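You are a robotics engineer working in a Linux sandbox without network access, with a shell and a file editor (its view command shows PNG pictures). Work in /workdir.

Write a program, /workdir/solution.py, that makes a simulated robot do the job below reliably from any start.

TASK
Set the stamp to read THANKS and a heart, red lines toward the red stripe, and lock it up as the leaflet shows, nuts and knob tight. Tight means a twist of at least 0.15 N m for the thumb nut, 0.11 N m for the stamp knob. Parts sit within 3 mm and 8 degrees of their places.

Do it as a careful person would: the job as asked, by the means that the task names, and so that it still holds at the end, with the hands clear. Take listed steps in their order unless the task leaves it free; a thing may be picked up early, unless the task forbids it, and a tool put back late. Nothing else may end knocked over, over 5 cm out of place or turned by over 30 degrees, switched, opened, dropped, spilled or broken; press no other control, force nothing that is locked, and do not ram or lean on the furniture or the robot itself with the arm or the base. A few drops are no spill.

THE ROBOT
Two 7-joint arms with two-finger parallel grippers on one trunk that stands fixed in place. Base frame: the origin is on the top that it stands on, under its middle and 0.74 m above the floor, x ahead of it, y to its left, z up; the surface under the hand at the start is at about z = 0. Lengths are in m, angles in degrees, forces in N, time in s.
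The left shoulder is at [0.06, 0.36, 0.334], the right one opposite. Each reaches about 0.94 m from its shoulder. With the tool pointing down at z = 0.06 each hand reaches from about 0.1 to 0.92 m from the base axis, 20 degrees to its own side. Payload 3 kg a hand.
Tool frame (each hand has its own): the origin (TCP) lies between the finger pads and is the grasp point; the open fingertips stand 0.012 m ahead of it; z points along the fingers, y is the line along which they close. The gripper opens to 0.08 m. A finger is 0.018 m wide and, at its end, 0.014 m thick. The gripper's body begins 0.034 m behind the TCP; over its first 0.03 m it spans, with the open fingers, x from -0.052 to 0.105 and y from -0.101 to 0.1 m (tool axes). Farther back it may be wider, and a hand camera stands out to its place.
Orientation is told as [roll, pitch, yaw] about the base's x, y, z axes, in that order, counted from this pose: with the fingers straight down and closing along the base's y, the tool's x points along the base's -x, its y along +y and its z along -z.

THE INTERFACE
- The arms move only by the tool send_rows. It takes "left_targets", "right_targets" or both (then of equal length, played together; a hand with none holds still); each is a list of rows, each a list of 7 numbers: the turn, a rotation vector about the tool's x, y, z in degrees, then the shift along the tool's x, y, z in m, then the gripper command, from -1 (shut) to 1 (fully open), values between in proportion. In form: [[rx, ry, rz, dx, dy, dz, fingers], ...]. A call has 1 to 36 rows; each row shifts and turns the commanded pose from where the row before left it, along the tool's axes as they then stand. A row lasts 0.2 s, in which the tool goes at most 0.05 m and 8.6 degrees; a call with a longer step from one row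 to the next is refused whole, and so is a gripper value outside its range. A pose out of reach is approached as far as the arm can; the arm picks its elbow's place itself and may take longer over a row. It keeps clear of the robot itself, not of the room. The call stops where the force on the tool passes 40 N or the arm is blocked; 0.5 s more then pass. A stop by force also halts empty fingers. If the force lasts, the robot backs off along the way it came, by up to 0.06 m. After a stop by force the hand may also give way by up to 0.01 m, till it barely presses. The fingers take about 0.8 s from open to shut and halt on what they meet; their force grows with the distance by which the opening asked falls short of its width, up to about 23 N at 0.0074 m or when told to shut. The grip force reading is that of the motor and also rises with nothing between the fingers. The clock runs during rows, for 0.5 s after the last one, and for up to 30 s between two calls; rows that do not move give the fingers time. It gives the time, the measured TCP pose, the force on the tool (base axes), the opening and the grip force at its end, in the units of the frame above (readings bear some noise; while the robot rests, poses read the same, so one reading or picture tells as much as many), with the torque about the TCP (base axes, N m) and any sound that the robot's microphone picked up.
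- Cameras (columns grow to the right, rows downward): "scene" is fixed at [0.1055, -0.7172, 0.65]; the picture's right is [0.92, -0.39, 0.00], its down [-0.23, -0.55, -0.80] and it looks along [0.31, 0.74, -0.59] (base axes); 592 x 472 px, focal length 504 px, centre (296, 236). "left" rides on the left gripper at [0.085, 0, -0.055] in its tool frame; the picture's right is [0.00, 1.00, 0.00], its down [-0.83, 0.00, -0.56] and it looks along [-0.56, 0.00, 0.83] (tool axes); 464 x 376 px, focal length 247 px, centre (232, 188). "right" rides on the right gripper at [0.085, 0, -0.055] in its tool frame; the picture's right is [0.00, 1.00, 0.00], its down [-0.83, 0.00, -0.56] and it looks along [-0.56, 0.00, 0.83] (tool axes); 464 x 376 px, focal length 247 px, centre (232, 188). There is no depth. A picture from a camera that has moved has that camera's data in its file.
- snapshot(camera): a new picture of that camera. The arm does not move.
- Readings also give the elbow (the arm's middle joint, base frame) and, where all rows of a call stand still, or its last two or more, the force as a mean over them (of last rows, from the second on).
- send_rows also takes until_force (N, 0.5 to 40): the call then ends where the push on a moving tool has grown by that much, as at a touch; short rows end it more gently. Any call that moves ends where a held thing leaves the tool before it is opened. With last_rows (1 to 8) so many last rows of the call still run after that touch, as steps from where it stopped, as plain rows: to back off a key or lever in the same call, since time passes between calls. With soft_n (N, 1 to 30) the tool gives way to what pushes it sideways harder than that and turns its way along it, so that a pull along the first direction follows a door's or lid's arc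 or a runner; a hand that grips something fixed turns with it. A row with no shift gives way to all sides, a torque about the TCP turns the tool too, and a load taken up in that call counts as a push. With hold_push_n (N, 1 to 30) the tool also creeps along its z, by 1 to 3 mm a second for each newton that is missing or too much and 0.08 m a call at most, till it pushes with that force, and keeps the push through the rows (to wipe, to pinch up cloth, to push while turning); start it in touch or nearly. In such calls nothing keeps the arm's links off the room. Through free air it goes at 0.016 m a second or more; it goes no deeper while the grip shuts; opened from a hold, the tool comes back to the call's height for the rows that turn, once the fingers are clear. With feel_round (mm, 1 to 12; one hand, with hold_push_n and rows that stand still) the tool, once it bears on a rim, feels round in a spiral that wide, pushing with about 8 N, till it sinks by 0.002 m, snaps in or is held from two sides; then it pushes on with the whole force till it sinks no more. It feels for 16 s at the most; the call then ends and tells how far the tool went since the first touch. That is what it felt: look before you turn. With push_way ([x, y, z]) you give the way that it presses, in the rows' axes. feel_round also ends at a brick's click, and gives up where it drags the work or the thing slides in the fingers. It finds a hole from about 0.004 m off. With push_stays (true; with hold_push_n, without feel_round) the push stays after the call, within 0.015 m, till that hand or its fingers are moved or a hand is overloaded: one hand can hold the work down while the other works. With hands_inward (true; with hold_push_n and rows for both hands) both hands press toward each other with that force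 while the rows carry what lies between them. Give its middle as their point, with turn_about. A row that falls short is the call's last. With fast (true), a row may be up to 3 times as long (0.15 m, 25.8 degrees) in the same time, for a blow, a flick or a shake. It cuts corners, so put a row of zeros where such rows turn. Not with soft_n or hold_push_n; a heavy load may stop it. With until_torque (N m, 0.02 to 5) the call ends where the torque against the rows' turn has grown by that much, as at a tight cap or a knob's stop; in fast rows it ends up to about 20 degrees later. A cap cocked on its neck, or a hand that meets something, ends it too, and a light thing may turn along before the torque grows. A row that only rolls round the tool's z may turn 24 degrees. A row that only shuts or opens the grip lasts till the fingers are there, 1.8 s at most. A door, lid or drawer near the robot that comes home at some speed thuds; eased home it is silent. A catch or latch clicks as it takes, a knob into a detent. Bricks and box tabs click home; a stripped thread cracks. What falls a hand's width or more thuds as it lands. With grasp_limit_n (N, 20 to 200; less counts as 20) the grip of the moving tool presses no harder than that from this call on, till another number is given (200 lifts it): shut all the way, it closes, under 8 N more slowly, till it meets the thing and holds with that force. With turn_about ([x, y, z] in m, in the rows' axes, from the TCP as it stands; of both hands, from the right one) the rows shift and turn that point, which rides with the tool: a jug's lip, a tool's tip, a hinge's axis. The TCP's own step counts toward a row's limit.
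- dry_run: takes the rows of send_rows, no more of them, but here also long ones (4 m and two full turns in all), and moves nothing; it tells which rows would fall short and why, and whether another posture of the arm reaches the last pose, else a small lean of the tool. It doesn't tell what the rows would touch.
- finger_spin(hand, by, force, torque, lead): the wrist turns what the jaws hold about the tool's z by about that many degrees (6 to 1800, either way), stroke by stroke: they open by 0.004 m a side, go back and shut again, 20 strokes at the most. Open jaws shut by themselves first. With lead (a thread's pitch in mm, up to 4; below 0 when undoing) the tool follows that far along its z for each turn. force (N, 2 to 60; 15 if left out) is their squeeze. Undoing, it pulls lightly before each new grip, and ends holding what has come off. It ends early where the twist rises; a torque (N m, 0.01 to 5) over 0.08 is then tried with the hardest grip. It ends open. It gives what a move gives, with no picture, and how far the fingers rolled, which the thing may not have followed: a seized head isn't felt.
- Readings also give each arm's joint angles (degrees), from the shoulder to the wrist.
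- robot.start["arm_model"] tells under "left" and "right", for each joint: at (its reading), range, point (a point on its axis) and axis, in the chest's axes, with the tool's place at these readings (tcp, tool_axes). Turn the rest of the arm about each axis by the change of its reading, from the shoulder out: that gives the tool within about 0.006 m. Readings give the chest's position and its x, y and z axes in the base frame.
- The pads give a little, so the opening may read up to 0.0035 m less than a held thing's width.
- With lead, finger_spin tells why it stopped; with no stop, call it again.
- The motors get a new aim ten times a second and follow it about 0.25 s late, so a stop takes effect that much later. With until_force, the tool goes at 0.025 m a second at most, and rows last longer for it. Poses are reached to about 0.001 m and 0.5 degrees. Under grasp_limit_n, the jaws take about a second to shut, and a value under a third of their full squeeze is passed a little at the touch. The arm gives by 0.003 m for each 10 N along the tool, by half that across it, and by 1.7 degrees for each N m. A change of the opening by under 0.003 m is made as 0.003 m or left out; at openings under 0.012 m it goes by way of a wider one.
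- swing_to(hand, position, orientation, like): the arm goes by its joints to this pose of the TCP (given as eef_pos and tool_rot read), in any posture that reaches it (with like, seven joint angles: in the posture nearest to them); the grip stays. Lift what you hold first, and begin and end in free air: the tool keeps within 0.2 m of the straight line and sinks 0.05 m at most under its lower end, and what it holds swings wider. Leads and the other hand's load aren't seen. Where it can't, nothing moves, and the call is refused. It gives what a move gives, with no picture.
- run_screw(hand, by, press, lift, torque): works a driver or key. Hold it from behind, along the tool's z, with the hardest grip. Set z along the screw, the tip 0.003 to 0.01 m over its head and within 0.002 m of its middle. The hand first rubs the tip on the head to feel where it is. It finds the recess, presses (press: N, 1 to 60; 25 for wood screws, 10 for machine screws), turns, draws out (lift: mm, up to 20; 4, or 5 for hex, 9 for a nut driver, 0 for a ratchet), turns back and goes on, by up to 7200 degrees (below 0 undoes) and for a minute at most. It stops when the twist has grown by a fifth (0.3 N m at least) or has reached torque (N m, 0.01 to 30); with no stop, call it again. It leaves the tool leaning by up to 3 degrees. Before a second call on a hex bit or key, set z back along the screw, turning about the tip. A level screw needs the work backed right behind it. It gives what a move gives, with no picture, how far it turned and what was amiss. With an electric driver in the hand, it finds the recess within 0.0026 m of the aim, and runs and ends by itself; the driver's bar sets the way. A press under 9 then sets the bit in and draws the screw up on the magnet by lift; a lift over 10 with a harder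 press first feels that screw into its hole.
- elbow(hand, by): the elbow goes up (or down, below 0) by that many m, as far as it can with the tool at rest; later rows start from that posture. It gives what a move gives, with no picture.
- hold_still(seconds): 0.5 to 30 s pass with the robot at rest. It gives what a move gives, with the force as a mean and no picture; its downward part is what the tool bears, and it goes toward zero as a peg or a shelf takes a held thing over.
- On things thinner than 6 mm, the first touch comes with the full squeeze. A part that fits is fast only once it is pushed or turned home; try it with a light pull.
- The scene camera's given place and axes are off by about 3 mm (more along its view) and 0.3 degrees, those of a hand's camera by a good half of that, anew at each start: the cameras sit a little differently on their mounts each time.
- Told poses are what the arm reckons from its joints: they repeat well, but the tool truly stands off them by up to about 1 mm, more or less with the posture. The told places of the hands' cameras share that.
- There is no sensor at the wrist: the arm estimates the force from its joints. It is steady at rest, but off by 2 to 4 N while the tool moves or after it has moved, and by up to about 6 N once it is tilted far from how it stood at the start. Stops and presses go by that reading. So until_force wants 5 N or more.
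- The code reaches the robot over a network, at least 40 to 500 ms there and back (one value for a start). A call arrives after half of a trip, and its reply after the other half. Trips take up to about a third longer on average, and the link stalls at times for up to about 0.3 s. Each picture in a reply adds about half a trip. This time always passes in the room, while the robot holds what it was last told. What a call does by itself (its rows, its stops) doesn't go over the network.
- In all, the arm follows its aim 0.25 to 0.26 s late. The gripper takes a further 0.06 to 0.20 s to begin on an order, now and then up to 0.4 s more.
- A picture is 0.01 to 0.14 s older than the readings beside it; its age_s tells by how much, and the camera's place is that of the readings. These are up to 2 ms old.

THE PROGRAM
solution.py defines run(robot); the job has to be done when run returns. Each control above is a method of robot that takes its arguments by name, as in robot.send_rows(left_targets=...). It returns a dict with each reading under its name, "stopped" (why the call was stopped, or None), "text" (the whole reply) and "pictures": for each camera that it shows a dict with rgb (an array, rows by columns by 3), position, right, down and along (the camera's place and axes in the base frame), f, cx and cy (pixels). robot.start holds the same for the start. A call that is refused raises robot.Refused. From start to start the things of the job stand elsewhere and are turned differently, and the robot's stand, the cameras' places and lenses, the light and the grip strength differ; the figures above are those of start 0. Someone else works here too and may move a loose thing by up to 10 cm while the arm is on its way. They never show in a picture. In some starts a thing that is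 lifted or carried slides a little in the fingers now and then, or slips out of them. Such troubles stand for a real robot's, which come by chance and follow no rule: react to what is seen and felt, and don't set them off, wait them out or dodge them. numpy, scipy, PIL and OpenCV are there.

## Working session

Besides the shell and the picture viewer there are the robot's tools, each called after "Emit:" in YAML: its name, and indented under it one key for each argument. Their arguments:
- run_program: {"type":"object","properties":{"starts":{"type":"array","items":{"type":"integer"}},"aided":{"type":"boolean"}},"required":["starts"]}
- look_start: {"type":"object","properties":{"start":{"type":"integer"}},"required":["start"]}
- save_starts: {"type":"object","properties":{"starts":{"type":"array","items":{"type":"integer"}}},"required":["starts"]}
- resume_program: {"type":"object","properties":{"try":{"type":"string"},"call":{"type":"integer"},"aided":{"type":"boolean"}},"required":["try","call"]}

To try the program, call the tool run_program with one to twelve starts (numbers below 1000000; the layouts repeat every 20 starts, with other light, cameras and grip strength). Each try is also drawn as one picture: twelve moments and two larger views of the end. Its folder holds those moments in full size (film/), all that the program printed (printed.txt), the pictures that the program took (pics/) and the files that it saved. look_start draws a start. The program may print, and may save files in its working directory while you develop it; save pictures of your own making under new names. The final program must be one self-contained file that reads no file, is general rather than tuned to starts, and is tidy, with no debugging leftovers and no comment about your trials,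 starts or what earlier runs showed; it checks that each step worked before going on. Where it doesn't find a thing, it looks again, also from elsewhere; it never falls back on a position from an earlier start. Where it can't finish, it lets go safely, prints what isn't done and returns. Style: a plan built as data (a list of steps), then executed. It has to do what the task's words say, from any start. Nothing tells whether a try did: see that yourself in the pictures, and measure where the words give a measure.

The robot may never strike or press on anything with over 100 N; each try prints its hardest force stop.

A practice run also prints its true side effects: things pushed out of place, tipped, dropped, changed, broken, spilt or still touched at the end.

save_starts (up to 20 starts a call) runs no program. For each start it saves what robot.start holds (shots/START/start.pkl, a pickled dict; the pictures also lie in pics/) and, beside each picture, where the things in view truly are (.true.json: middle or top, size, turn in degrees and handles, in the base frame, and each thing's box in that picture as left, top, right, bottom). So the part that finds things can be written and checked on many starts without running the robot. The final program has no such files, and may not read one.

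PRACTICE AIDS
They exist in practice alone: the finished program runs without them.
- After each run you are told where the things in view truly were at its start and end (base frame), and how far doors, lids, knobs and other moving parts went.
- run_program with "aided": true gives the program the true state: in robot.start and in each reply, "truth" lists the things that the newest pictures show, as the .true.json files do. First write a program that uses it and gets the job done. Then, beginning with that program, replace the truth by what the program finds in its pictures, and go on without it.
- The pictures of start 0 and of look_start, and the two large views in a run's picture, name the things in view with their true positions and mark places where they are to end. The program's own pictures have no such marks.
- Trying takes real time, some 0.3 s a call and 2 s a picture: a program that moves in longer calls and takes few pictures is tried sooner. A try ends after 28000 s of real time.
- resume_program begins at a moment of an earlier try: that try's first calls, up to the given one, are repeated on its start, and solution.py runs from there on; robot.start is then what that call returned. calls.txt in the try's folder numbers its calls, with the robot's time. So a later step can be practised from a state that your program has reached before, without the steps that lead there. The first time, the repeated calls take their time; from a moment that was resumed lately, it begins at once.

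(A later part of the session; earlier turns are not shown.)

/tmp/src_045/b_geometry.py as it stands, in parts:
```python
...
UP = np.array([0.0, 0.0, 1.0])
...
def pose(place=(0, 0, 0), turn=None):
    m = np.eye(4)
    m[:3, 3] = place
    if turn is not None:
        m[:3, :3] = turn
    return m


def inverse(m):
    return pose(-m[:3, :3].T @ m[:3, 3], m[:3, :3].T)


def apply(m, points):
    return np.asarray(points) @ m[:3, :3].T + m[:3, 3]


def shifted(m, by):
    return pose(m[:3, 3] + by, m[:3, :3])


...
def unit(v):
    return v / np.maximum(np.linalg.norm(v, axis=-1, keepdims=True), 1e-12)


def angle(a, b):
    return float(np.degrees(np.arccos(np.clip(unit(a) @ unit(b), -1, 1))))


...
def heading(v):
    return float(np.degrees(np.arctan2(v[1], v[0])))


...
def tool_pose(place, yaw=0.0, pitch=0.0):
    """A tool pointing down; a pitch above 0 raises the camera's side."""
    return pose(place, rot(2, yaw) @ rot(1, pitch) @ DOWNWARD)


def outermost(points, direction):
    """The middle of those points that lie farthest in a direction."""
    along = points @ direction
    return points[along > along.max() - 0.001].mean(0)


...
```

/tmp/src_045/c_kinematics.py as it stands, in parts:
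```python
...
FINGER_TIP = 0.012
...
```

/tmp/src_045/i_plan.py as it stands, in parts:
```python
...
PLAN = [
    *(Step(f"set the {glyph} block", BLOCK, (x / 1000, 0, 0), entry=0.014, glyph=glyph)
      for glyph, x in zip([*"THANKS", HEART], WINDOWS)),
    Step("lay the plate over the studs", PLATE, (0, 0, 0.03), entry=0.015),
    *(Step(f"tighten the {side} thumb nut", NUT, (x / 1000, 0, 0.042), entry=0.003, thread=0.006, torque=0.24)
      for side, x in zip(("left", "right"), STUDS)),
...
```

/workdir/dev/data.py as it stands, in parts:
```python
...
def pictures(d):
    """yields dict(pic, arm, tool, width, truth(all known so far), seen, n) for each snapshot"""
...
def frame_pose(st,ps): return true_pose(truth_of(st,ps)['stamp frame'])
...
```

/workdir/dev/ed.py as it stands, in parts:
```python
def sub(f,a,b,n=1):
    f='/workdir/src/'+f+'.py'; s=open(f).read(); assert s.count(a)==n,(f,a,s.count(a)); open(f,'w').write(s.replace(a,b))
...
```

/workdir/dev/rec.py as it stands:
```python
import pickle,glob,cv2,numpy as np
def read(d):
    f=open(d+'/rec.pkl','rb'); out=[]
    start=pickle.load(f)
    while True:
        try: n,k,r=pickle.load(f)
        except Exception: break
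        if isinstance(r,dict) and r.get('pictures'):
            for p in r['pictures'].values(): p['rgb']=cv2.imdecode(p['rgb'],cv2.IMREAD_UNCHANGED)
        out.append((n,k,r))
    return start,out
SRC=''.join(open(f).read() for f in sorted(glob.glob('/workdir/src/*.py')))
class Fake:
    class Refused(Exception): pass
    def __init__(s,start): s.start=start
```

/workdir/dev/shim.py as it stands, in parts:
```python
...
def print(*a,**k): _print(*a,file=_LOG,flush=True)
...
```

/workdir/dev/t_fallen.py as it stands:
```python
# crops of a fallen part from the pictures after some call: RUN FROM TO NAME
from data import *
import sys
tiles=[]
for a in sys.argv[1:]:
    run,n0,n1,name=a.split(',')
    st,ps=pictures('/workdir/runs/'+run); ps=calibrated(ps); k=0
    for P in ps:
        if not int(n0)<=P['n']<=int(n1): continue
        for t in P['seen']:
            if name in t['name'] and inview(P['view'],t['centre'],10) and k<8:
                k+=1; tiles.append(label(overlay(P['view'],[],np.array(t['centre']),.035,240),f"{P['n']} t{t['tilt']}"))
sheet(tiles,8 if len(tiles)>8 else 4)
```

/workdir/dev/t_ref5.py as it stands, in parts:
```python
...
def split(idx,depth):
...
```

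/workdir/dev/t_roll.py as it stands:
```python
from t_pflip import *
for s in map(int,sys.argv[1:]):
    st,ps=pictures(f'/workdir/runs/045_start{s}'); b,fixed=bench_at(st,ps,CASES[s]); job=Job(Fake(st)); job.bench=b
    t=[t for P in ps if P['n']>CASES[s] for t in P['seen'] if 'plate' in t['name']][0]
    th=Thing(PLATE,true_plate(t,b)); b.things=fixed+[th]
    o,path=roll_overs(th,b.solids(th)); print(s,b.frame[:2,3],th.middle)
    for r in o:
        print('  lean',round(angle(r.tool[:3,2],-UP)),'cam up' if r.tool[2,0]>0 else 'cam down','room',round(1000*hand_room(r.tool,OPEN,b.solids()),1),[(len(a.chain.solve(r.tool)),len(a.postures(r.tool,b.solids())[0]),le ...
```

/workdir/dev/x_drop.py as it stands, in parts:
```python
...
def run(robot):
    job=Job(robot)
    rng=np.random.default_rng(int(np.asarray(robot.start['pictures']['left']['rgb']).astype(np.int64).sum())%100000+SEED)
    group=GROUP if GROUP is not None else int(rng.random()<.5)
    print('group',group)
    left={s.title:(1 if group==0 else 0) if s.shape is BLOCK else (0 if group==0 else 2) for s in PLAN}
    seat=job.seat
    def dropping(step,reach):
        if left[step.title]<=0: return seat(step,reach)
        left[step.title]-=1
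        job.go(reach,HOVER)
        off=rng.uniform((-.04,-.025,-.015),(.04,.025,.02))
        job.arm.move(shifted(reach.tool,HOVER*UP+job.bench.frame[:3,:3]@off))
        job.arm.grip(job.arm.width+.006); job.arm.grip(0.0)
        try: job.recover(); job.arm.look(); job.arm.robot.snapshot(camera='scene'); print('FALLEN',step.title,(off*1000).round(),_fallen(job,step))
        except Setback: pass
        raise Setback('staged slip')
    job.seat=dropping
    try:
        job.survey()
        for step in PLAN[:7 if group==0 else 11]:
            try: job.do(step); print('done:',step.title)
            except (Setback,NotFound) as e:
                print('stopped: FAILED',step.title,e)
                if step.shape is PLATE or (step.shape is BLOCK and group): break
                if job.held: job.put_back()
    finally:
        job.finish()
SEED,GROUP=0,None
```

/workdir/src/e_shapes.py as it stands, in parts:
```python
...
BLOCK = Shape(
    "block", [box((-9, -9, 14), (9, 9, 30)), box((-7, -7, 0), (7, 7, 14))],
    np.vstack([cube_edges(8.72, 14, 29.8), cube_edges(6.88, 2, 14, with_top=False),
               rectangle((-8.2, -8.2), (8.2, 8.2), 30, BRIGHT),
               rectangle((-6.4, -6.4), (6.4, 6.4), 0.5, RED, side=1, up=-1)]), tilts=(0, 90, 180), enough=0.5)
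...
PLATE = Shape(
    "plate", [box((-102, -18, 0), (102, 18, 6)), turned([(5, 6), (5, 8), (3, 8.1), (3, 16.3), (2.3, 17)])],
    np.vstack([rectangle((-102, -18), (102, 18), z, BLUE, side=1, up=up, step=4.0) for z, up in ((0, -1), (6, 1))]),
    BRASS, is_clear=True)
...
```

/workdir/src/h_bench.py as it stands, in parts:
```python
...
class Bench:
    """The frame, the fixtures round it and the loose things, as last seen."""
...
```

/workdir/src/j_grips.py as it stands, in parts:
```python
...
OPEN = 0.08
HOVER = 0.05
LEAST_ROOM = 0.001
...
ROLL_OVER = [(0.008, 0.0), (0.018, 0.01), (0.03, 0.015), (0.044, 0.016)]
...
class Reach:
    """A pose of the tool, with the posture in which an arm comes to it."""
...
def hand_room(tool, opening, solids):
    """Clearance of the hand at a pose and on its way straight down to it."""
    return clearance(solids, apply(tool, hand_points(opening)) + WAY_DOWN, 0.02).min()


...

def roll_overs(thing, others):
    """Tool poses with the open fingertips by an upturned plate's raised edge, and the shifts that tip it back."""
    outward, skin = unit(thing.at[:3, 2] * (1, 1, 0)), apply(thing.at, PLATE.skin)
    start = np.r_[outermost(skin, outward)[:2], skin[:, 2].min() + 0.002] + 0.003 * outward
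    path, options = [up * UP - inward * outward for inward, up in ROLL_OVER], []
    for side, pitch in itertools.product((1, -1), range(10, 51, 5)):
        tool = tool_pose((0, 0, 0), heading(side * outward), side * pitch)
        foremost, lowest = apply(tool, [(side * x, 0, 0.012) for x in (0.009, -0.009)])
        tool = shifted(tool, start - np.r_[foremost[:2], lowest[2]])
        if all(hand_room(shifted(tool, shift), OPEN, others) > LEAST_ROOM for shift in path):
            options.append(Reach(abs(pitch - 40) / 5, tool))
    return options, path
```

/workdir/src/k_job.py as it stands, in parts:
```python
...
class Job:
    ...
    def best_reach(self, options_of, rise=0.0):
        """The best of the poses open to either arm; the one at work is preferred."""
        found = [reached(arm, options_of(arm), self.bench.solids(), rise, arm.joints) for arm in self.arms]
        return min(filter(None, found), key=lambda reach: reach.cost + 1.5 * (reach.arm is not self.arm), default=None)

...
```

```bash
cd /workdir; python3 - <<'EOF'
import sys;sys.path.insert(0,'dev')
from ed import *
s=open('src/j_grips.py').read(); i=s.index("def roll_overs(")
s=s[:i]+'''def roll_overs(thing, others):
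    """Tool poses with the open fingertips by an upturned plate's raised edge, and the shifts that tip it back."""
    outward = unit(thing.at[:3, 2] * (1, 1, 0))
    edge = outermost(apply(thing.at, PLATE.skin), outward)
    path, options = [up * UP - inward * outward for inward, up in ROLL_OVER], []
    for side, pitch, under in itertools.product((1, -1), range(5, 51, 5), (0.004, 0.007, 0.01)):
        tool = tool_pose(edge + 0.003 * outward - under * UP, heading(side * outward), side * pitch)
        tool = tool @ pose((-side * 0.009, 0, -FINGER_TIP))
        if all(hand_room(shifted(tool, shift), OPEN, others) > LEAST_ROOM for shift in path):
            options.append(Reach(abs(pitch - 40) / 5 - 200 * under, tool))
    return options, path
'''
open('src/j_grips.py','w').write(s)
s=open('dev/t_roll.py').read(); i=s.index("    for r in o:")
open('dev/t_roll.py','w').write(s[:i]+"    r=job.best_reach(lambda a:o,HOVER); print('  ',len(o),r and (r.arm.name,round(angle(r.tool[:3,2],-UP)),r.tool[:3,3]))\n")
EOF
cd dev; OMP_NUM_THREADS=1 python3 t_roll.py 71 75 76 77 79 88
```

```text
71 [ 0.353 -0.04 ] [ 0.411  -0.046   0.0144]
   39 ('left', 30, array([ 0.3805, -0.0471,  0.0282]))
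75 [ 0.353 -0.04 ] [ 0.292  -0.016   0.0144]
   24 ('left', 15, array([ 0.3205, -0.0155,  0.0255]))
76 [0.403 0.01 ] [0.457  0.034  0.0144]
   28 None
77 [0.353 0.01 ] [0.288  0.03   0.0144]
   32 ('right', 20, array([0.3173, 0.031 , 0.0275]))
79 [0.353 0.06 ] [0.413  0.024  0.0144]
   22 ('right', 10, array([0.3853, 0.024 , 0.0325]))
88 [0.403 0.11 ] [0.339  0.142  0.0144]
   37 ('left', 35, array([0.37  , 0.1431, 0.0239]))
```

```bash
cd /workdir; python3 - <<'EOF'
import sys;sys.path.insert(0,'dev')
from ed import *
sub('j_grips',"range(5, 51, 5), (0.004, 0.007, 0.01))","range(0, 51, 5), (0.003, 0.006, 0.01))")
s=open('dev/x_drop.py').read()
s=s.replace("left={s.title:(1 if group==0 else 0) if s.shape is BLOCK else (0 if group==0 else 2) for s in PLAN}","left={s.title:DROPS[group][s.shape.name] for s in PLAN}")
s=s.replace("group=GROUP if GROUP is not None else int(rng.random()<.5)","group=int(rng.choice(GROUPS))")
s=s.replace("SEED,GROUP=0,None","SEED,GROUPS=1,(1,2)\nDROPS=[dict(block=1,plate=0,nut=0,knob=0),dict(block=0,plate=2,nut=1,knob=1),dict(block=0,plate=0,nut=2,knob=2)]")
s=s.replace("off=rng.uniform((-.04,-.025,-.015),(.04,.025,.02))","off=rng.uniform((-.04,-.025,-.015),(.04,.025,.02))+(rng.uniform(0,.1)*(step.shape is PLATE or step.title.endswith('left thumb nut')),0,0)")
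open('dev/x_drop.py','w').write(s)
EOF
cd dev; OMP_NUM_THREADS=1 python3 t_roll.py 76; cd ..; python3 dev/build.py dev/x_log.py dev/x_drop.py
cat > dev/fall.sh <<'EOF'
#!/bin/bash
for d in runs/$1_start*; do echo "== ${d#runs/} $(grep -m1 group $d/log.txt) $(grep -c '^done' $d/log.txt) done"; grep -E "^(FALLEN|stopped|set the|lay the|tighten the|Traceback|looking|clearing)" $d/log.txt | grep -v "staged slip" | sed -E "s/^FALLEN.*\] \[\(/F (/; s/^set the (\S+) block/\1/; s/letter //; s/lay the plate over the studs/plate/; s/locking |thumb |stamp |tighten the //g; s/\.0\b//g; s/[(),']//g" | cut -c1-100 | uniq -c | sed 's/^ *1 //; s/^ *//' | tr '\n' ';' | cut -c1-900; echo; done
EOF
chmod +x dev/fall.sh
```

```text
76 [0.403 0.01 ] [0.457  0.034  0.0144]
   36 ('right', 5, array([0.4303, 0.034 , 0.0345]))
```

Emit:
run_program:
  starts: [60,61,62,63,64,66,68,69,74,75,76,78]
  aided: true

```text
start 60: the program ran to its end; ended at 1590 s after 525 calls; force stops 0; side effects: none; picture: runs/046_start60/film.png
truly, at the start (base frame, m): letter k block middle [0.409, 0.352, 0.021], turned -124.0 degrees; heart block middle [0.293, 0.149, 0.021], turned 91.0 degrees; letter a block middle [0.244, 0.28, 0.021], turned -72.0 degrees; letter s block middle [0.287, 0.031, 0.021], turned 21.0 degrees; letter t block middle [0.491, 0.211, 0.021], turned 7.0 degrees; letter n block middle [0.322, 0.367, 0.021], turned -148.0 degrees; letter h block middle [0.393, 0.267, 0.021], turned 133.0 degrees; locking plate middle [0.422, -0.222, 0.021], turned -117.0 degrees; thumb nut middle [0.353, -0.09, 0.013], turned 102.0 degrees; thumb nut middle [0.501, -0.27, 0.013], turned 41.0 degrees; stamp knob middle [0.327, -0.352, 0.021], turned -38.0 degrees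; stamp leaflet middle [0.643, 0.01, 0.133], turned -90.0 degrees; letter e block middle [0.458, 0.191, 0.021], turned -90.0 degrees; letter r block middle [0.318, 0.315, 0.021], turned 0.0 degrees; stamp frame middle [0.403, 0.01, 0.029], turned -90.0 degrees; teal stitched napkin middle [0.336, 0.602, 0.001], its own corners [[0.468, 0.48, 0.001], [0.459, 0.724, 0.002], [0.213, 0.718, 0.001], [0.221, 0.474, 0.003]], 100% lying open
truly, at the end (base frame, m): letter k block middle [0.403, -0.011, 0.021], turned -90.0 degrees; heart block middle [0.403, -0.053, 0.021], turned -90.0 degrees; letter a block middle [0.402, 0.031, 0.021], turned -90.0 degrees; letter s block middle [0.403, -0.032, 0.021], turned -90.0 degrees; letter t block middle [0.402, 0.074, 0.021], turned -90.0 degrees; letter n block middle [0.403, 0.01, 0.021], turned -90.0 degrees; letter h block middle [0.402, 0.053, 0.021], turned -90.0 degrees; locking plate middle [0.403, 0.01, 0.044], turned -90.0 degrees; thumb nut middle [0.403, -0.078, 0.049], turned 50.0 degrees; thumb nut middle [0.403, 0.098, 0.049], turned -158.0 degrees; stamp knob middle [0.403, 0.01, 0.066], turned -4.0 degrees; teal stitched napkin middle [0.336, 0.602, 0.001], its own corners [[0.468, 0.48, 0.001], [0.459, 0.724, 0.002], [0.213, 0.718, 0.001], [0.221, 0.474, 0.003]], 100% lying open; letter r block middle [0.318, 0.315, 0.021], turned 0.0 degrees

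start 61: the program ran to its end; ended at 1153 s after 377 calls; force stops 0; side effects: none; picture: runs/046_start61/film.png
truly, at the start (base frame, m): letter k block middle [0.288, 0.146, 0.021], turned -100.0 degrees; heart block middle [0.26, 0.02, 0.021], turned 122.0 degrees; letter a block middle [0.328, 0.404, 0.015], turned -180.0 degrees; letter s block middle [0.192, -0.013, 0.021], turned -11.0 degrees; letter t block middle [0.313, 0.235, 0.021], turned 60.0 degrees; letter n block middle [0.297, 0.024, 0.021], turned 18.0 degrees; letter h block middle [0.183, 0.05, 0.021], turned -63.0 degrees; locking plate middle [0.372, -0.225, 0.02], turned -89.0 degrees; thumb nut middle [0.447, -0.248, 0.013], turned -129.0 degrees; thumb nut middle [0.299, -0.189, 0.013], turned -179.0 degrees; stamp knob middle [0.312, -0.313, 0.021], turned 132.0 degrees; stamp leaflet middle [0.593, 0.01, 0.133], turned -90.0 degrees; letter e block middle [0.408, 0.191, 0.021], turned -90.0 degrees; letter r block middle [0.268, 0.315, 0.021], turned 0.0 degrees
truly, at the end (base frame, m): letter k block middle [0.353, -0.011, 0.021], turned -89.0 degrees; heart block middle [0.353, -0.053, 0.021], turned -91.0 degrees; letter a block middle [0.353, 0.03, 0.021], turned -90.0 degrees; letter s block middle [0.353, -0.033, 0.021], turned -90.0 degrees; letter t block middle [0.353, 0.072, 0.021], turned -90.0 degrees; letter n block middle [0.353, 0.01, 0.021], turned -90.0 degrees; letter h block middle [0.353, 0.052, 0.021], turned -90.0 degrees; locking plate middle [0.395, -0.024, 0.024], turned -89.0 degrees; thumb nut middle [0.447, -0.248, 0.013], turned -129.0 degrees; thumb nut middle [0.299, -0.189, 0.013], turned -179.0 degrees; stamp knob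 middle [0.307, -0.317, 0.021], turned -177.0 degrees; teal stitched napkin middle [0.286, 0.602, 0.001], its own corners [[0.418, 0.48, 0.001], [0.409, 0.724, 0.002], [0.163, 0.718, 0.001], [0.171, 0.474, 0.003]], 100% lying open

start 62: the program ran to its end; ended at 1421 s after 439 calls; force stops 0; side effects: none; picture: runs/046_start62/film.png
truly, at the start (base frame, m): letter k block middle [0.33, 0.317, 0.021], turned -47.0 degrees; heart block middle [0.3, 0.072, 0.021], turned 146.0 degrees; letter a block middle [0.247, -0.001, 0.021], turned -106.0 degrees; letter s block middle [0.28, -0.094, 0.021], turned -133.0 degrees; letter t block middle [0.441, -0.01, 0.021], turned 131.0 degrees; letter n block middle [0.385, 0.276, 0.021], turned 7.0 degrees; letter h block middle [0.199, 0.199, 0.021], turned 69.0 degrees; locking plate middle [0.295, -0.282, 0.014], turned 14.0 degrees; thumb nut middle [0.291, -0.17, 0.013], turned 108.0 degrees; thumb nut middle [0.481, -0.339, 0.013], turned -65.0 degrees; stamp knob middle [0.26, -0.439, 0.015], turned -133.0 degrees; stamp leaflet middle [0.602, -0.04, 0.133], turned -90.0 degrees; letter e block middle [0.408, 0.141, 0.021], turned -90.0 degrees; stamp frame middle [0.353, -0.04, 0.029], turned -90.0 degrees; stamp parts board middle [0.323, -0.04, 0.008], turned -90.0 degrees; letter r block middle [0.268, 0.265, 0.021], turned 0.0 degrees
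truly, at the end (base frame, m): letter k block middle [0.353, -0.062, 0.021], turned -90.0 degrees; heart block middle [0.353, -0.104, 0.021], turned -90.0 degrees; letter a block middle [0.353, -0.019, 0.021], turned -90.0 degrees; letter s block middle [0.353, -0.082, 0.021], turned -90.0 degrees; letter t block middle [0.353, 0.023, 0.021], turned -90.0 degrees; letter n block middle [0.353, -0.04, 0.021], turned -90.0 degrees; letter h block middle [0.354, 0.002, 0.021], turned -90.0 degrees; locking plate middle [0.426, -0.127, 0.024], turned -87.0 degrees; thumb nut middle [0.291, -0.17, 0.013], turned 108.0 degrees; thumb nut middle [0.481, -0.339, 0.013], turned -65.0 degrees; stamp knob middle [0.26, -0.439, 0.015], turned -133.0 degrees; teal stitched napkin middle [0.286, 0.552, 0.001], its own corners [[0.418, 0.43, 0.001], [0.409, 0.674, 0.002], [0.162, 0.668, 0.001], [0.171, 0.424, 0.003]], 100% lying open

start 63: the program ran to its end; ended at 2370 s after 724 calls; force stops 0; side effects: none; picture: runs/046_start63/film.png
truly, at the start (base frame, m): letter k block middle [0.172, 0.142, 0.021], turned 4.0 degrees; heart block middle [0.302, 0.243, 0.021], turned -107.0 degrees; letter a block middle [0.201, 0.073, 0.021], turned 176.0 degrees; letter s block middle [0.256, 0.056, 0.021], turned 119.0 degrees; letter t block middle [0.407, -0.045, 0.021], turned 71.0 degrees; letter n block middle [0.323, 0.186, 0.021], turned 131.0 degrees; letter h block middle [0.248, 0.114, 0.021], turned -38.0 degrees; locking plate middle [0.377, -0.294, 0.02], turned -112.0 degrees; thumb nut middle [0.332, -0.434, 0.007], turned -148.0 degrees; thumb nut middle [0.292, -0.171, 0.013], turned 39.0 degrees; stamp knob middle [0.281, -0.343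, 0.021], turned -151.0 degrees; stamp leaflet middle [0.593, -0.04, 0.133], turned -90.0 degrees; letter e block middle [0.408, 0.141, 0.021], turned -90.0 degrees; stamp frame middle [0.353, -0.04, 0.029], turned -90.0 degrees; stamp parts board middle [0.323, -0.04, 0.008], turned -90.0 degrees
truly, at the end (base frame, m): letter k block middle [0.352, -0.06, 0.021], turned -90.0 degrees; heart block middle [0.352, -0.102, 0.021], turned -90.0 degrees; letter a block middle [0.352, -0.018, 0.021], turned -90.0 degrees; letter s block middle [0.352, -0.081, 0.021], turned -90.0 degrees; letter t block middle [0.352, 0.024, 0.021], turned -90.0 degrees; letter n block middle [0.352, -0.039, 0.021], turned -90.0 degrees; letter h block middle [0.352, 0.003, 0.021], turned -90.0 degrees; locking plate middle [0.353, -0.039, 0.044], turned -90.0 degrees; thumb nut middle [0.352, -0.127, 0.049], turned -148.0 degrees; thumb nut middle [0.353, 0.049, 0.049], turned -166.0 degrees; stamp knob middle [0.353, -0.039, 0.066], turned 158.0 degrees; teal stitched napkin middle [0.286, 0.552, 0.001], its own corners [[0.418, 0.43, 0.001], [0.409, 0.674, 0.002], [0.162, 0.668, 0.001], [0.171, 0.424, 0.003]], 100% lying open

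start 64: the simulator could not run this start; take another

start 66: the program ran to its end; ended at 1868 s after 661 calls; force stops 0; side effects: none; picture: runs/046_start66/film.png
truly, at the start (base frame, m): letter k block middle [0.191, 0.083, 0.021], turned -87.0 degrees; heart block middle [0.371, 0.193, 0.021], turned 29.0 degrees; letter a block middle [0.29, 0.122, 0.021], turned -74.0 degrees; letter s block middle [0.21, -0.066, 0.021], turned 176.0 degrees; letter t block middle [0.422, 0.009, 0.021], turned -149.0 degrees; letter n block middle [0.197, 0.199, 0.021], turned 81.0 degrees; letter h block middle [0.301, 0.371, 0.015], turned -61.0 degrees; locking plate middle [0.429, -0.374, 0.014], turned -110.0 degrees; thumb nut middle [0.315, -0.302, 0.013], turned -2.0 degrees; thumb nut middle [0.275, -0.243, 0.013], turned -38.0 degrees; stamp knob middle [0.329, -0.37, 0.021], turned -118.0 degrees; letter e block middle [0.408, 0.141, 0.021], turned -90.0 degrees; letter r block middle [0.268, 0.265, 0.021], turned 0.0 degrees; stamp leaflet middle [0.593, -0.04, 0.133], turned -90.0 degrees; stamp frame middle [0.353, -0.04, 0.029], turned -90.0 degrees; stamp parts board middle [0.323, -0.04, 0.008], turned -90.0 degrees
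truly, at the end (base frame, m): letter k block middle [0.353, -0.062, 0.021], turned -90.0 degrees; heart block middle [0.353, -0.104, 0.021], turned -90.0 degrees; letter a block middle [0.353, -0.02, 0.021], turned -90.0 degrees; letter s block middle [0.353, -0.083, 0.021], turned -90.0 degrees; letter t block middle [0.353, 0.022, 0.021], turned -90.0 degrees; letter h block middle [0.353, 0.002, 0.021], turned -90.0 degrees; locking plate middle [0.352, -0.041, 0.044], turned -90.0 degrees; thumb nut middle [0.352, -0.129, 0.049], turned -176.0 degrees; thumb nut middle [0.353, 0.047, 0.049], turned 109.0 degrees; stamp knob middle [0.352, -0.041, 0.066], turned 116.0 degrees; teal stitched napkin middle [0.286, 0.552, 0.001], its own corners [[0.418, 0.43, 0.001], [0.409, 0.674, 0.002], [0.163, 0.668, 0.001], [0.171, 0.424, 0.003]], 100% lying open

start 68: the program ran to its end; ended at 2690 s after 807 calls; force stops 0; side effects: none; picture: runs/046_start68/film.png
truly, at the start (base frame, m): letter k block middle [0.271, 0.277, 0.021], turned -46.0 degrees; heart block middle [0.237, 0.346, 0.021], turned -96.0 degrees; letter a block middle [0.245, 0.417, 0.021], turned -100.0 degrees; letter s block middle [0.219, 0.105, 0.021], turned 74.0 degrees; letter t block middle [0.472, 0.212, 0.021], turned -76.0 degrees; letter n block middle [0.281, 0.314, 0.021], turned 0.0 degrees; letter h block middle [0.253, 0.194, 0.021], turned 134.0 degrees; locking plate middle [0.405, -0.279, 0.012], turned -179.0 degrees; thumb nut middle [0.49, -0.125, 0.013], turned 20.0 degrees; thumb nut middle [0.398, -0.209, 0.013], turned 144.0 degrees; stamp knob middle [0.501, -0.18, 0.021], turned 130.0 degrees; stamp leaflet middle [0.643, 0.11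, 0.133], turned -90.0 degrees; stamp frame middle [0.403, 0.11, 0.029], turned -90.0 degrees; stamp parts board middle [0.373, 0.11, 0.008], turned -90.0 degrees; letter e block middle [0.458, 0.291, 0.021], turned -90.0 degrees; letter r block middle [0.318, 0.415, 0.021], turned 0.0 degrees
truly, at the end (base frame, m): letter k block middle [0.404, 0.088, 0.021], turned -90.0 degrees; heart block middle [0.403, 0.046, 0.021], turned -90.0 degrees; letter a block middle [0.403, 0.13, 0.021], turned -90.0 degrees; letter s block middle [0.404, 0.067, 0.021], turned -90.0 degrees; letter t block middle [0.403, 0.172, 0.021], turned -90.0 degrees; letter n block middle [0.403, 0.109, 0.021], turned -90.0 degrees; letter h block middle [0.403, 0.151, 0.021], turned -90.0 degrees; locking plate middle [0.403, 0.109, 0.044], turned 90.0 degrees; thumb nut middle [0.403, 0.197, 0.049], turned 1.0 degrees; thumb nut middle [0.403, 0.021, 0.049], turned 115.0 degrees; stamp knob middle [0.403, 0.109, 0.066], turned 53.0 degrees; teal stitched napkin middle [0.336, 0.702, 0.001], its own corners [[0.468, 0.58, 0.001], [0.459, 0.824, 0.002], [0.212, 0.818, 0.001], [0.221, 0.574, 0.003]], 100% lying open; letter r block middle [0.318, 0.415, 0.021], turned 0.0 degrees

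start 69: the program ran to its end; ended at 3794 s after 1106 calls; force stops 0; side effects: none; picture: runs/046_start69/film.png
truly, at the start (base frame, m): letter k block middle [0.368, 0.518, 0.009], turned 33.0 degrees; heart block middle [0.333, 0.529, 0.009], turned 130.0 degrees; letter a block middle [0.461, 0.426, 0.021], turned 47.0 degrees; letter s block middle [0.454, 0.5, 0.015], turned -144.0 degrees; letter t block middle [0.477, 0.176, 0.021], turned -77.0 degrees; letter n block middle [0.258, 0.163, 0.021], turned 51.0 degrees; letter h block middle [0.27, 0.037, 0.021], turned -11.0 degrees; locking plate middle [0.323, -0.126, 0.014], turned -4.0 degrees; thumb nut middle [0.328, 0.005, 0.013], turned -118.0 degrees; thumb nut middle [0.377, -0.275, 0.01], turned -53.0 degrees; stamp knob middle [0.507, -0.208, 0.021], turned -137.0 degrees; stamp leaflet middle [0.643, 0.11, 0.133], turned -90.0 degrees; letter r block middle [0.318, 0.415, 0.021], turned 0.0 degrees; letter e block middle [0.458, 0.291, 0.021], turned -90.0 degrees; stamp frame middle [0.403, 0.11, 0.029], turned -90.0 degrees; stamp parts board middle [0.373, 0.11, 0.008], turned -90.0 degrees
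truly, at the end (base frame, m): letter k block middle [0.403, 0.088, 0.021], turned -91.0 degrees; heart block middle [0.403, 0.046, 0.021], turned -90.0 degrees; letter a block middle [0.403, 0.13, 0.021], turned -90.0 degrees; letter s block middle [0.403, 0.067, 0.021], turned -90.0 degrees; letter t block middle [0.404, 0.173, 0.021], turned -91.0 degrees; letter n block middle [0.403, 0.109, 0.021], turned -90.0 degrees; letter h block middle [0.403, 0.151, 0.021], turned -90.0 degrees; locking plate middle [0.404, 0.109, 0.044], turned -90.0 degrees; thumb nut middle [0.404, 0.197, 0.049], turned 33.0 degrees; thumb nut middle [0.359, 0.026, 0.013], turned 99.0 degrees; stamp knob middle [0.404, 0.109, 0.066], turned 162.0 degrees; teal stitched napkin middle [0.336, 0.702, 0.001], its own corners [[0.468, 0.58, 0.001], [0.459, 0.824, 0.002], [0.212, 0.818, 0.001], [0.221, 0.574, 0.003]], 100% lying open; letter r block middle [0.318, 0.415, 0.021], turned 0.0 degrees

start 74: the program ran to its end; ended at 1732 s after 620 calls; force stops 0; side effects: none; picture: runs/046_start74/film.png
truly, at the start (base frame, m): letter k block middle [0.437, 0.385, 0.021], turned 151.0 degrees; heart block middle [0.421, 0.475, 0.009], turned 158.0 degrees; letter a block middle [0.307, 0.403, 0.021], turned 178.0 degrees; letter s block middle [0.342, 0.091, 0.021], turned -139.0 degrees; letter t block middle [0.48, -0.067, 0.021], turned 13.0 degrees; letter n block middle [0.239, 0.016, 0.021], turned 81.0 degrees; letter h block middle [0.276, 0.054, 0.021], turned -102.0 degrees; locking plate middle [0.449, -0.23, 0.024], turned -91.0 degrees; thumb nut middle [0.346, -0.12, 0.013], turned -136.0 degrees; thumb nut middle [0.336, -0.333, 0.007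], turned -88.0 degrees; stamp knob middle [0.389, -0.295, 0.021], turned -68.0 degrees; letter e block middle [0.458, 0.241, 0.021], turned -90.0 degrees; stamp leaflet middle [0.643, 0.06, 0.133], turned -90.0 degrees; letter r block middle [0.318, 0.365, 0.021], turned 0.0 degrees; teal stitched napkin middle [0.336, 0.652, 0.001], its own corners [[0.468, 0.53, 0.001], [0.459, 0.774, 0.002], [0.213, 0.768, 0.001], [0.221, 0.524, 0.003]], 100% lying open; stamp frame middle [0.403, 0.06, 0.029], turned -90.0 degrees
truly, at the end (base frame, m): letter k block middle [0.403, 0.04, 0.021], turned -90.0 degrees; heart block middle [0.403, -0.002, 0.021], turned -90.0 degrees; letter a block middle [0.402, 0.082, 0.021], turned -90.0 degrees; letter s block middle [0.403, 0.019, 0.021], turned -89.0 degrees; letter t block middle [0.402, 0.124, 0.021], turned -90.0 degrees; letter n block middle [0.402, 0.061, 0.021], turned -90.0 degrees; letter h block middle [0.402, 0.103, 0.021], turned -90.0 degrees; locking plate middle [0.402, 0.06, 0.044], turned -90.0 degrees; thumb nut middle [0.403, -0.027, 0.049], turned -62.0 degrees; thumb nut middle [0.402, 0.149, 0.049], turned -16.0 degrees; stamp knob middle [0.402, 0.06, 0.066], turned 155.0 degrees; teal stitched napkin middle [0.336, 0.652, 0.001], its own corners [[0.468, 0.53, 0.001], [0.459, 0.774, 0.002], [0.213, 0.768, 0.001], [0.221, 0.524, 0.003]], 100% lying open; letter r block middle [0.318, 0.365, 0.021], turned 0.0 degrees

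start 75: the program ran to its end; ended at 2410 s after 790 calls; force stops 0; side effects: none; picture: runs/046_start75/film.png
truly, at the start (base frame, m): letter k block middle [0.367, 0.352, 0.015], turned -155.0 degrees; heart block middle [0.372, 0.234, 0.021], turned 42.0 degrees; letter a block middle [0.195, 0.113, 0.021], turned 63.0 degrees; letter s block middle [0.306, -0.099, 0.021], turned 174.0 degrees; letter t block middle [0.452, -0.024, 0.021], turned -38.0 degrees; letter n block middle [0.272, 0.033, 0.021], turned 8.0 degrees; letter h block middle [0.288, -0.03, 0.021], turned -51.0 degrees; locking plate middle [0.398, -0.285, 0.024], turned -90.0 degrees; thumb nut middle [0.455, -0.339, 0.013], turned 54.0 degrees; thumb nut middle [0.296, -0.149, 0.013], turned -136.0 degrees; stamp knob middle [0.303, -0.358, 0.021], turned 59.0 degrees; stamp leaflet middle [0.593, -0.04, 0.133], turned -90.0 degrees; letter e block middle [0.408, 0.141, 0.021], turned -90.0 degrees; stamp frame middle [0.353, -0.04, 0.029], turned -90.0 degrees; stamp parts board middle [0.323, -0.04, 0.008], turned -90.0 degrees; letter r block middle [0.268, 0.265, 0.021], turned 0.0 degrees
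truly, at the end (base frame, m): letter k block middle [0.353, -0.06, 0.021], turned -90.0 degrees; heart block middle [0.353, -0.102, 0.021], turned -90.0 degrees; letter a block middle [0.353, -0.018, 0.021], turned -89.0 degrees; letter s block middle [0.353, -0.081, 0.021], turned -90.0 degrees; letter t block middle [0.352, 0.024, 0.021], turned -90.0 degrees; letter h block middle [0.352, 0.003, 0.021], turned -90.0 degrees; locking plate middle [0.352, -0.039, 0.044], turned -90.0 degrees; thumb nut middle [0.352, 0.048, 0.049], turned 114.0 degrees; thumb nut middle [0.353, -0.128, 0.049], turned -87.0 degrees; stamp knob middle [0.352, -0.039, 0.066], turned 73.0 degrees; teal stitched napkin middle [0.286, 0.552, 0.001], its own corners [[0.418, 0.43, 0.001], [0.409, 0.674, 0.002], [0.163, 0.668, 0.001], [0.171, 0.424, 0.003]], 100% lying open

start 76: the program ran to its end; ended at 1062 s after 324 calls; force stops 0; side effects: none; picture: runs/046_start76/film.png
truly, at the start (base frame, m): letter k block middle [0.227, 0.279, 0.021], turned -120.0 degrees; heart block middle [0.442, 0.404, 0.015], turned -107.0 degrees; letter a block middle [0.33, 0.118, 0.021], turned 111.0 degrees; letter s block middle [0.269, 0.329, 0.021], turned -84.0 degrees; letter t block middle [0.394, 0.17, 0.021], turned -9.0 degrees; letter n block middle [0.316, 0.176, 0.021], turned 147.0 degrees; letter h block middle [0.248, 0.222, 0.021], turned -45.0 degrees; locking plate middle [0.41, -0.289, 0.014], turned -70.0 degrees; thumb nut middle [0.514, -0.28, 0.013], turned 157.0 degrees; thumb nut middle [0.353, -0.079, 0.013], turned 168.0 degrees; stamp knob middle [0.328, -0.305, 0.028], turned -90.0 degrees; letter e block middle [0.458, 0.191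, 0.021], turned -90.0 degrees; letter r block middle [0.318, 0.315, 0.021], turned 0.0 degrees; stamp leaflet middle [0.643, 0.01, 0.133], turned -90.0 degrees; stamp frame middle [0.403, 0.01, 0.029], turned -90.0 degrees; stamp parts board middle [0.373, 0.01, 0.008], turned -90.0 degrees
truly, at the end (base frame, m): letter k block middle [0.403, -0.01, 0.021], turned -90.0 degrees; heart block middle [0.403, -0.053, 0.021], turned -90.0 degrees; letter a block middle [0.403, 0.031, 0.021], turned -90.0 degrees; letter s block middle [0.403, -0.031, 0.021], turned -90.0 degrees; letter t block middle [0.403, 0.073, 0.021], turned -90.0 degrees; letter n block middle [0.403, 0.01, 0.021], turned -90.0 degrees; letter h block middle [0.403, 0.052, 0.021], turned -90.0 degrees; locking plate middle [0.407, -0.016, 0.054], turned -90.0 degrees; thumb nut middle [0.514, -0.28, 0.013], turned 157.0 degrees; thumb nut middle [0.353, -0.079, 0.013], turned 168.0 degrees; stamp knob middle [0.328, -0.305, 0.028], turned -90.0 degrees; teal stitched napkin middle [0.336, 0.602, 0.001], its own corners [[0.468, 0.48, 0.001], [0.459, 0.724, 0.002], [0.212, 0.718, 0.001], [0.221, 0.474, 0.003]], 100% lying open; letter r block middle [0.318, 0.315, 0.021], turned 0.0 degrees

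start 78: the program ran to its end; ended at 2044 s after 703 calls; force stops 0; side effects: none; picture: runs/046_start78/film.png
truly, at the start (base frame, m): letter k block middle [0.427, 0.277, 0.021], turned 10.0 degrees; heart block middle [0.272, 0.25, 0.021], turned 27.0 degrees; letter a block middle [0.417, 0.355, 0.021], turned 80.0 degrees; letter s block middle [0.285, 0.192, 0.021], turned 89.0 degrees; letter t block middle [0.518, -0.1, 0.021], turned 98.0 degrees; letter n block middle [0.323, 0.356, 0.021], turned 27.0 degrees; letter h block middle [0.261, 0.002, 0.021], turned 84.0 degrees; locking plate middle [0.447, -0.356, 0.019], turned -89.0 degrees; thumb nut middle [0.518, -0.287, 0.013], turned -58.0 degrees; thumb nut middle [0.389, -0.239, 0.013], turned 70.0 degrees; stamp knob middle [0.333, -0.358, 0.021], turned 120.0 degrees; letter e block middle [0.458, 0.191, 0.021], turned -90.0 degrees; stamp leaflet middle [0.643, 0.01, 0.133], turned -90.0 degrees; stamp frame middle [0.403, 0.01, 0.029], turned -90.0 degrees; stamp parts board middle [0.373, 0.01, 0.008], turned -90.0 degrees; letter r block middle [0.318, 0.315, 0.021], turned 0.0 degrees
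truly, at the end (base frame, m): letter k block middle [0.402, -0.011, 0.021], turned -90.0 degrees; heart block middle [0.402, -0.053, 0.021], turned -90.0 degrees; letter a block middle [0.402, 0.032, 0.021], turned -90.0 degrees; letter s block middle [0.402, -0.032, 0.021], turned -90.0 degrees; letter t block middle [0.402, 0.074, 0.021], turned -90.0 degrees; letter n block middle [0.402, 0.01, 0.021], turned -90.0 degrees; letter h block middle [0.402, 0.053, 0.021], turned -90.0 degrees; locking plate middle [0.403, 0.011, 0.044], turned 90.0 degrees; thumb nut middle [0.403, 0.098, 0.049], turned -82.0 degrees; thumb nut middle [0.403, -0.078, 0.049], turned 104.0 degrees; stamp knob middle [0.403, 0.011, 0.066], turned 47.0 degrees; teal stitched napkin middle [0.336, 0.602, 0.001], its own corners [[0.468, 0.48, 0.001], [0.459, 0.724, 0.002], [0.213, 0.718, 0.001], [0.221, 0.474, 0.003]], 100% lying open; letter r block middle [0.318, 0.315, 0.021], turned 0.0 degrees
```

```bash
cd /workdir; dev/fall.sh 046
```

```text
== 046_start60 group 1 11 done
F plate [30 28 18] 41 -90];F plate [7 29 17] 36 90];plate: the plate is not to be made out in the fingers;F nut [-82 -34 11] 90 96 nut [281 98 7] 0 41];F nut [123 19 7] 0 158 nut [-87 1 43] 0 -159];F knob [12 17 58] 0 85];

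== 046_start61 group 1 7 done
F plate [33 68 8] 147 -88];2 plate: the plate had to be rolled over;stopped: FAILED plate no plate for it is to be found;

== 046_start62 group 1 7 done
F plate [35 -48 9] 168 -91];4 plate: the plate had to be rolled over;F plate [88 53 8] 147 -86];plate: the plate had to be rolled over;looking round: the right arm finds no clear way;stopped: FAILED plate no plate for it is to be found;

== 046_start63 group 2 11 done
left nut: the left hand did not arrive: stopped in row 9 left hand: the held thing left the tool; th;F nut [-81 -84 7] 0 8 nut [134 -63 7] 0 30];F nut [-81 -84 7] 0 8 nut [-58 -13 43] 0 -59];F nut [149 14 7] 180 65 nut [-87 1 43] 0 -166];2 right nut: the left arm did not arrive: stopped left hand: the held thing left the tool; the command;F nut [156 2 7] 180 -23 nut [-87 1 43] 0 -166];right nut: the nut is no longer where it was;F knob [-12 45 15] 74 80];F knob [36 9 58] 0 -114];

== 046_start64 group 2 9 done
heart: the right arm did not arrive: stopped right hand: the held thing left the tool; the commanded;F nut [-14 -10 43] 0 -180 nut [255 -57 7] 0 -12];left nut: the left hand did not arrive: stopped in row 9 left hand: the held thing left the tool; th;F nut [-14 -7 43] 0 -180 nut [2 38 7] 180 -115];

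== 046_start66 group 2 11 done
F nut [262 -38 7] 0 -2 nut [61 69 7] 0 -51];F nut [-8 -61 7] 180 -76 nut [61 69 7] 0 -51];F nut [73 6 43] 0 22];F nut [69 -8 43] 0 -68];F knob [56 -82 15] 74 -42];knob: the fingers do not get down to the knob: stopped in row 12 left hand: the force on the tool ch;2 knob: the fingers do not get down to the knob: stopped in row 13 right hand: the force on the tool c;knob: the fingers do not get down to the knob: stopped in row 13 left hand: the force on the tool ch;knob: the fingers do not get down to the knob: stopped in row 12 left hand: the force on the tool ch;knob: the fingers do not get down to the knob: stopped in row 12 right hand: the force on the tool c;F knob [-11 -46 15] 74 96];

== 046_start68 group 2 11 done
F nut [-8 11 43] 0 -161];F nut [-9 16 43] 0 -157 nut [-94 76 7] 0 63];F nut [-87 0 43] 0 1 nut [69 -10 43] 0 -120];F nut [-87 0 43] 0 1 nut [84 -37 7] 180 113];right nut: the nut is no longer where it was;2 right nut: the chosen grip on the nut is not clear;right nut: the nut is not to be made out in the fingers;right nut: the nut had to be pushed into the open;right nut: the nut is no longer where it was;right nut: the chosen grip on the nut is not clear;right nut: the nut had to be pushed into the open;right nut: the nut is no longer where it was;F knob [-35 44 15] 74 56];F knob [-31 11 58] 0 -128];

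== 046_start69 group 2 10 done
K: the block is no longer where it was;5 K: the right arm finds no clear way;4 K: the left arm finds no clear way;F nut [-88 -52 7] 180 19 nut [385 -25 4] 48 -53];F nut [-88 -52 7] 180 19 nut [-66 59 7] 180 -49];2 left nut: the nut is no longer where it was;2 right nut: the nut had to be pushed into the open;right nut: the nut is no longer where it was;right nut: the nut had to be pushed into the open;right nut: the nut is no longer where it was;2 right nut: the nut had to be pushed into the open;right nut: the nut is no longer where it was;right nut: the nut had to be pushed into the open;right nut: the nut is no longer where it was;right nut: the nut had to be pushed into the open;right nut: the nut is no longer where it was;right nut: the nut had to be pushed into the open;right nut: the nut is no longer where it was;right nut: the nut had to be pushed into the open;right nut: the nut

== 046_start74 group 1 11 done
F plate [18 -59 8] 147 -89];plate: the plate had to be rolled over;F plate [63 -27 18] 42 -90];plate: the fingers missed the plate;left nut: the nut is no longer where it was;F nut [138 19 7] 0 137 nut [-19 -53 7] 180 -2];left nut: the nut is no longer where it was;F nut [67 -15 43] 0 47 nut [-87 1 43] 0 -17];F knob [32 -44 15] 74 80];

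== 046_start75 group 2 11 done
F nut [299 102 7] 0 54 nut [-84 -57 7] 180 57];F nut [-14 4 43] 0 -129 nut [-84 -57 7] 180 57];left nut: the nut is no longer where it was;F nut [-88 1 43] 0 113 nut [65 -57 7] 180 101];F nut [-88 1 43] 0 113 nut [67 -49 7] 180 22];right nut: the nut is no longer where it was;right nut: the nut had to be pushed into the open;right nut: the nut is no longer where it was;knob: the left arm finds no clear way;F knob [88 81 15] 74 27];F knob [-38 -6 51] 74 -3];

== 046_start76 group 1 7 done
S: the right arm finds no clear way;F plate [26 4 48] 5 -90];stopped: FAILED plate no plate for it is to be found;

== 046_start78 group 2 11 done
S: the fingers missed the block;F nut [296 115 7] 0 -58 nut [-74 -55 7] 180 -161];F nut [30 -4 43] 0 122 nut [-74 -55 7] 180 -161];F nut [-87 1 43] 0 -83 nut [125 -41 7] 180 -131];right nut: the nut is no longer where it was;F nut [95 -15 43] 0 -142];F knob [-3 46 15] 74 88];F knob [-38 43 15] 76 -103];
```

```bash
cd /workdir
for d in runs/046_start*; do echo "${d#runs/} $(tail -1 $d/log.txt | cut -c1-120) $(stat -c %y $d/log.txt | cut -c12-19)"; done; tail -5 runs/046_start64/log.txt | cut -c1-200
```

```text
046_start60 real time 3101.064349412918 cpu 394.213086115 04:41:58
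046_start61 real time 3466.345199108124 cpu 645.67955963 04:47:35
046_start62 real time 3924.1815876960754 cpu 776.963454464 04:55:15
046_start63 real time 4773.46808218956 cpu 798.505310839 05:08:56
046_start64 > push   04:49:12
046_start66 real time 3763.0308380126953 cpu 530.964489511 04:52:36
046_start68 real time 6326.793483257294 cpu 2016.350888943 05:35:41
046_start69 real time 11281.103552818298 cpu 6436.158149787 06:57:23
046_start74 real time 3338.8910472393036 cpu 446.38721929 04:45:24
046_start75 real time 5657.19217133522 cpu 1429.842770794 05:23:36
046_start76 real time 3132.568392276764 cpu 564.125352433 04:41:33
046_start78 real time 4128.501245260239 cpu 638.429929067 04:59:05
> push  
> push  
> push  
> push  
> push  
```

```bash
cd /workdir; cat > dev/t_tr.py <<'EOF'
# RUN NAME FROM: the true track of a part, in the frame's axes
from data import *
import sys
for a in sys.argv[1:]:
    run,name,n0=a.split(','); st,ps=pictures('/workdir/runs/'+run); F=frame_pose(st,ps); last=None; out=[]
    for P in ps:
        for t in P['seen']:
            if name in t['name'] and P['n']>=int(n0):
                c=(apply(inverse(F),np.array(t['centre']))*1000).round().astype(int)
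                if name=='nut' and abs(c[2]-43)<2 and c[0]<0: continue
                if last is None or np.abs(c-last[0]).max()>3 or abs(t['tilt']-last[1])>4: out.append(f"#{P['n']} {c.tolist()} t{t['tilt']} y{t['yaw']}".replace(', ',','))
                last=c,t['tilt']
    print(run,'; '.join(out)[:1100])
EOF
cd dev; for s in 61 62 74 76 69; do grep -B1 FALLEN ../runs/046_start$s/log.txt | grep -o "^  #[0-9]*" | tr -d '\n'; echo " in $s"; done; python3 t_tr.py 046_start61,plate,200 046_start62,plate,200 046_start74,plate,200 046_start76,plate,200 046_start69,nut,700
```

```text
  #259 in 61
  #221  #316 in 62
  #264  #303  #390  #490  #563 in 74
  #243 in 76
  #520  #544  #923  #1025  #1070 in 69
046_start61 #200 [235,19,14] t20 y-89.0; #232 [235,19,64] t20 y-89.0; #234 [110,-110,60] t1 y-90.0; #242 [109,-110,8] t0 y-90.0; #251 [109,-111,59] t0 y-90.0; #258 [34,68,8] t147 y-88.0; #279 [34,64,8] t147 y-89.0; #293 [34,42,18] t90 y-89.0
046_start62 #200 [242,-58,8] t0 y14.0; #213 [242,-57,58] t0 y14.0; #220 [35,-48,9] t168 y-91.0; #247 [35,-52,8] t163 y-97.0; #265 [35,-62,8] t148 y-99.0; #281 [33,-70,8] t147 y-99.0; #297 [27,-112,8] t0 y-99.0; #308 [27,-112,58] t0 y-99.0; #315 [88,53,8] t147 y-86.0; #336 [87,73,18] t90 y-87.0
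046_start74 #200 [290,46,18] t0 y-91.0; #256 [290,46,69] t0 y-91.0; #263 [18,-59,8] t147 y-89.0; #284 [19,-102,8] t0 y-89.0; #295 [19,-102,59] t0 y-89.0; #302 [63,-27,18] t42 y-90.0; #320 [49,-26,19] t46 y-90.0; #331 [48,-26,69] t45 y-90.0; #334 [50,-109,57] t4 y-61.0; #342 [49,-110,8] t0 y-60.0; #351 [49,-109,59] t0 y-60.0; #354 [0,0,88] t2 y-90.0; #357 [0,2,64] t1 y-90.0; #363 [0,1,38] t0 y-90.0
046_start76 #200 [299,7,8] t0 y-70.0; #235 [299,6,59] t0 y-70.0; #242 [26,4,48] t5 y-90.0
046_start69 #709 [-46,87,7] t180 y-38.0; #728 [-22,89,7] t180 y-23.0; #747 [2,90,7] t180 y-23.0; #760 [26,90,7] t180 y-22.0; #779 [51,90,7] t180 y-23.0; #798 [75,91,7] t180 y-23.0; #817 [99,91,7] t180 y-23.0; #836 [123,92,7] t180 y-22.0; #855 [147,92,7] t180 y-23.0; #875 [146,92,57] t180 y-32.0; #879 [69,-110,73] t90 y150.0; #887 [69,-110,11] t90 y150.0; #896 [69,-110,62] t90 y152.0; #898 [130,-151,60] t48 y91.0; #906 [136,-154,7] t0 y82.0; #915 [136,-154,57] t0 y82.0; #922 [85,-45,7] t180 y100.0; #945 [85,-45,56] t180 y100.0; #953 [85,-45,135] t170 y109.0; #970 [84,-44,7] t180 y99.0
```

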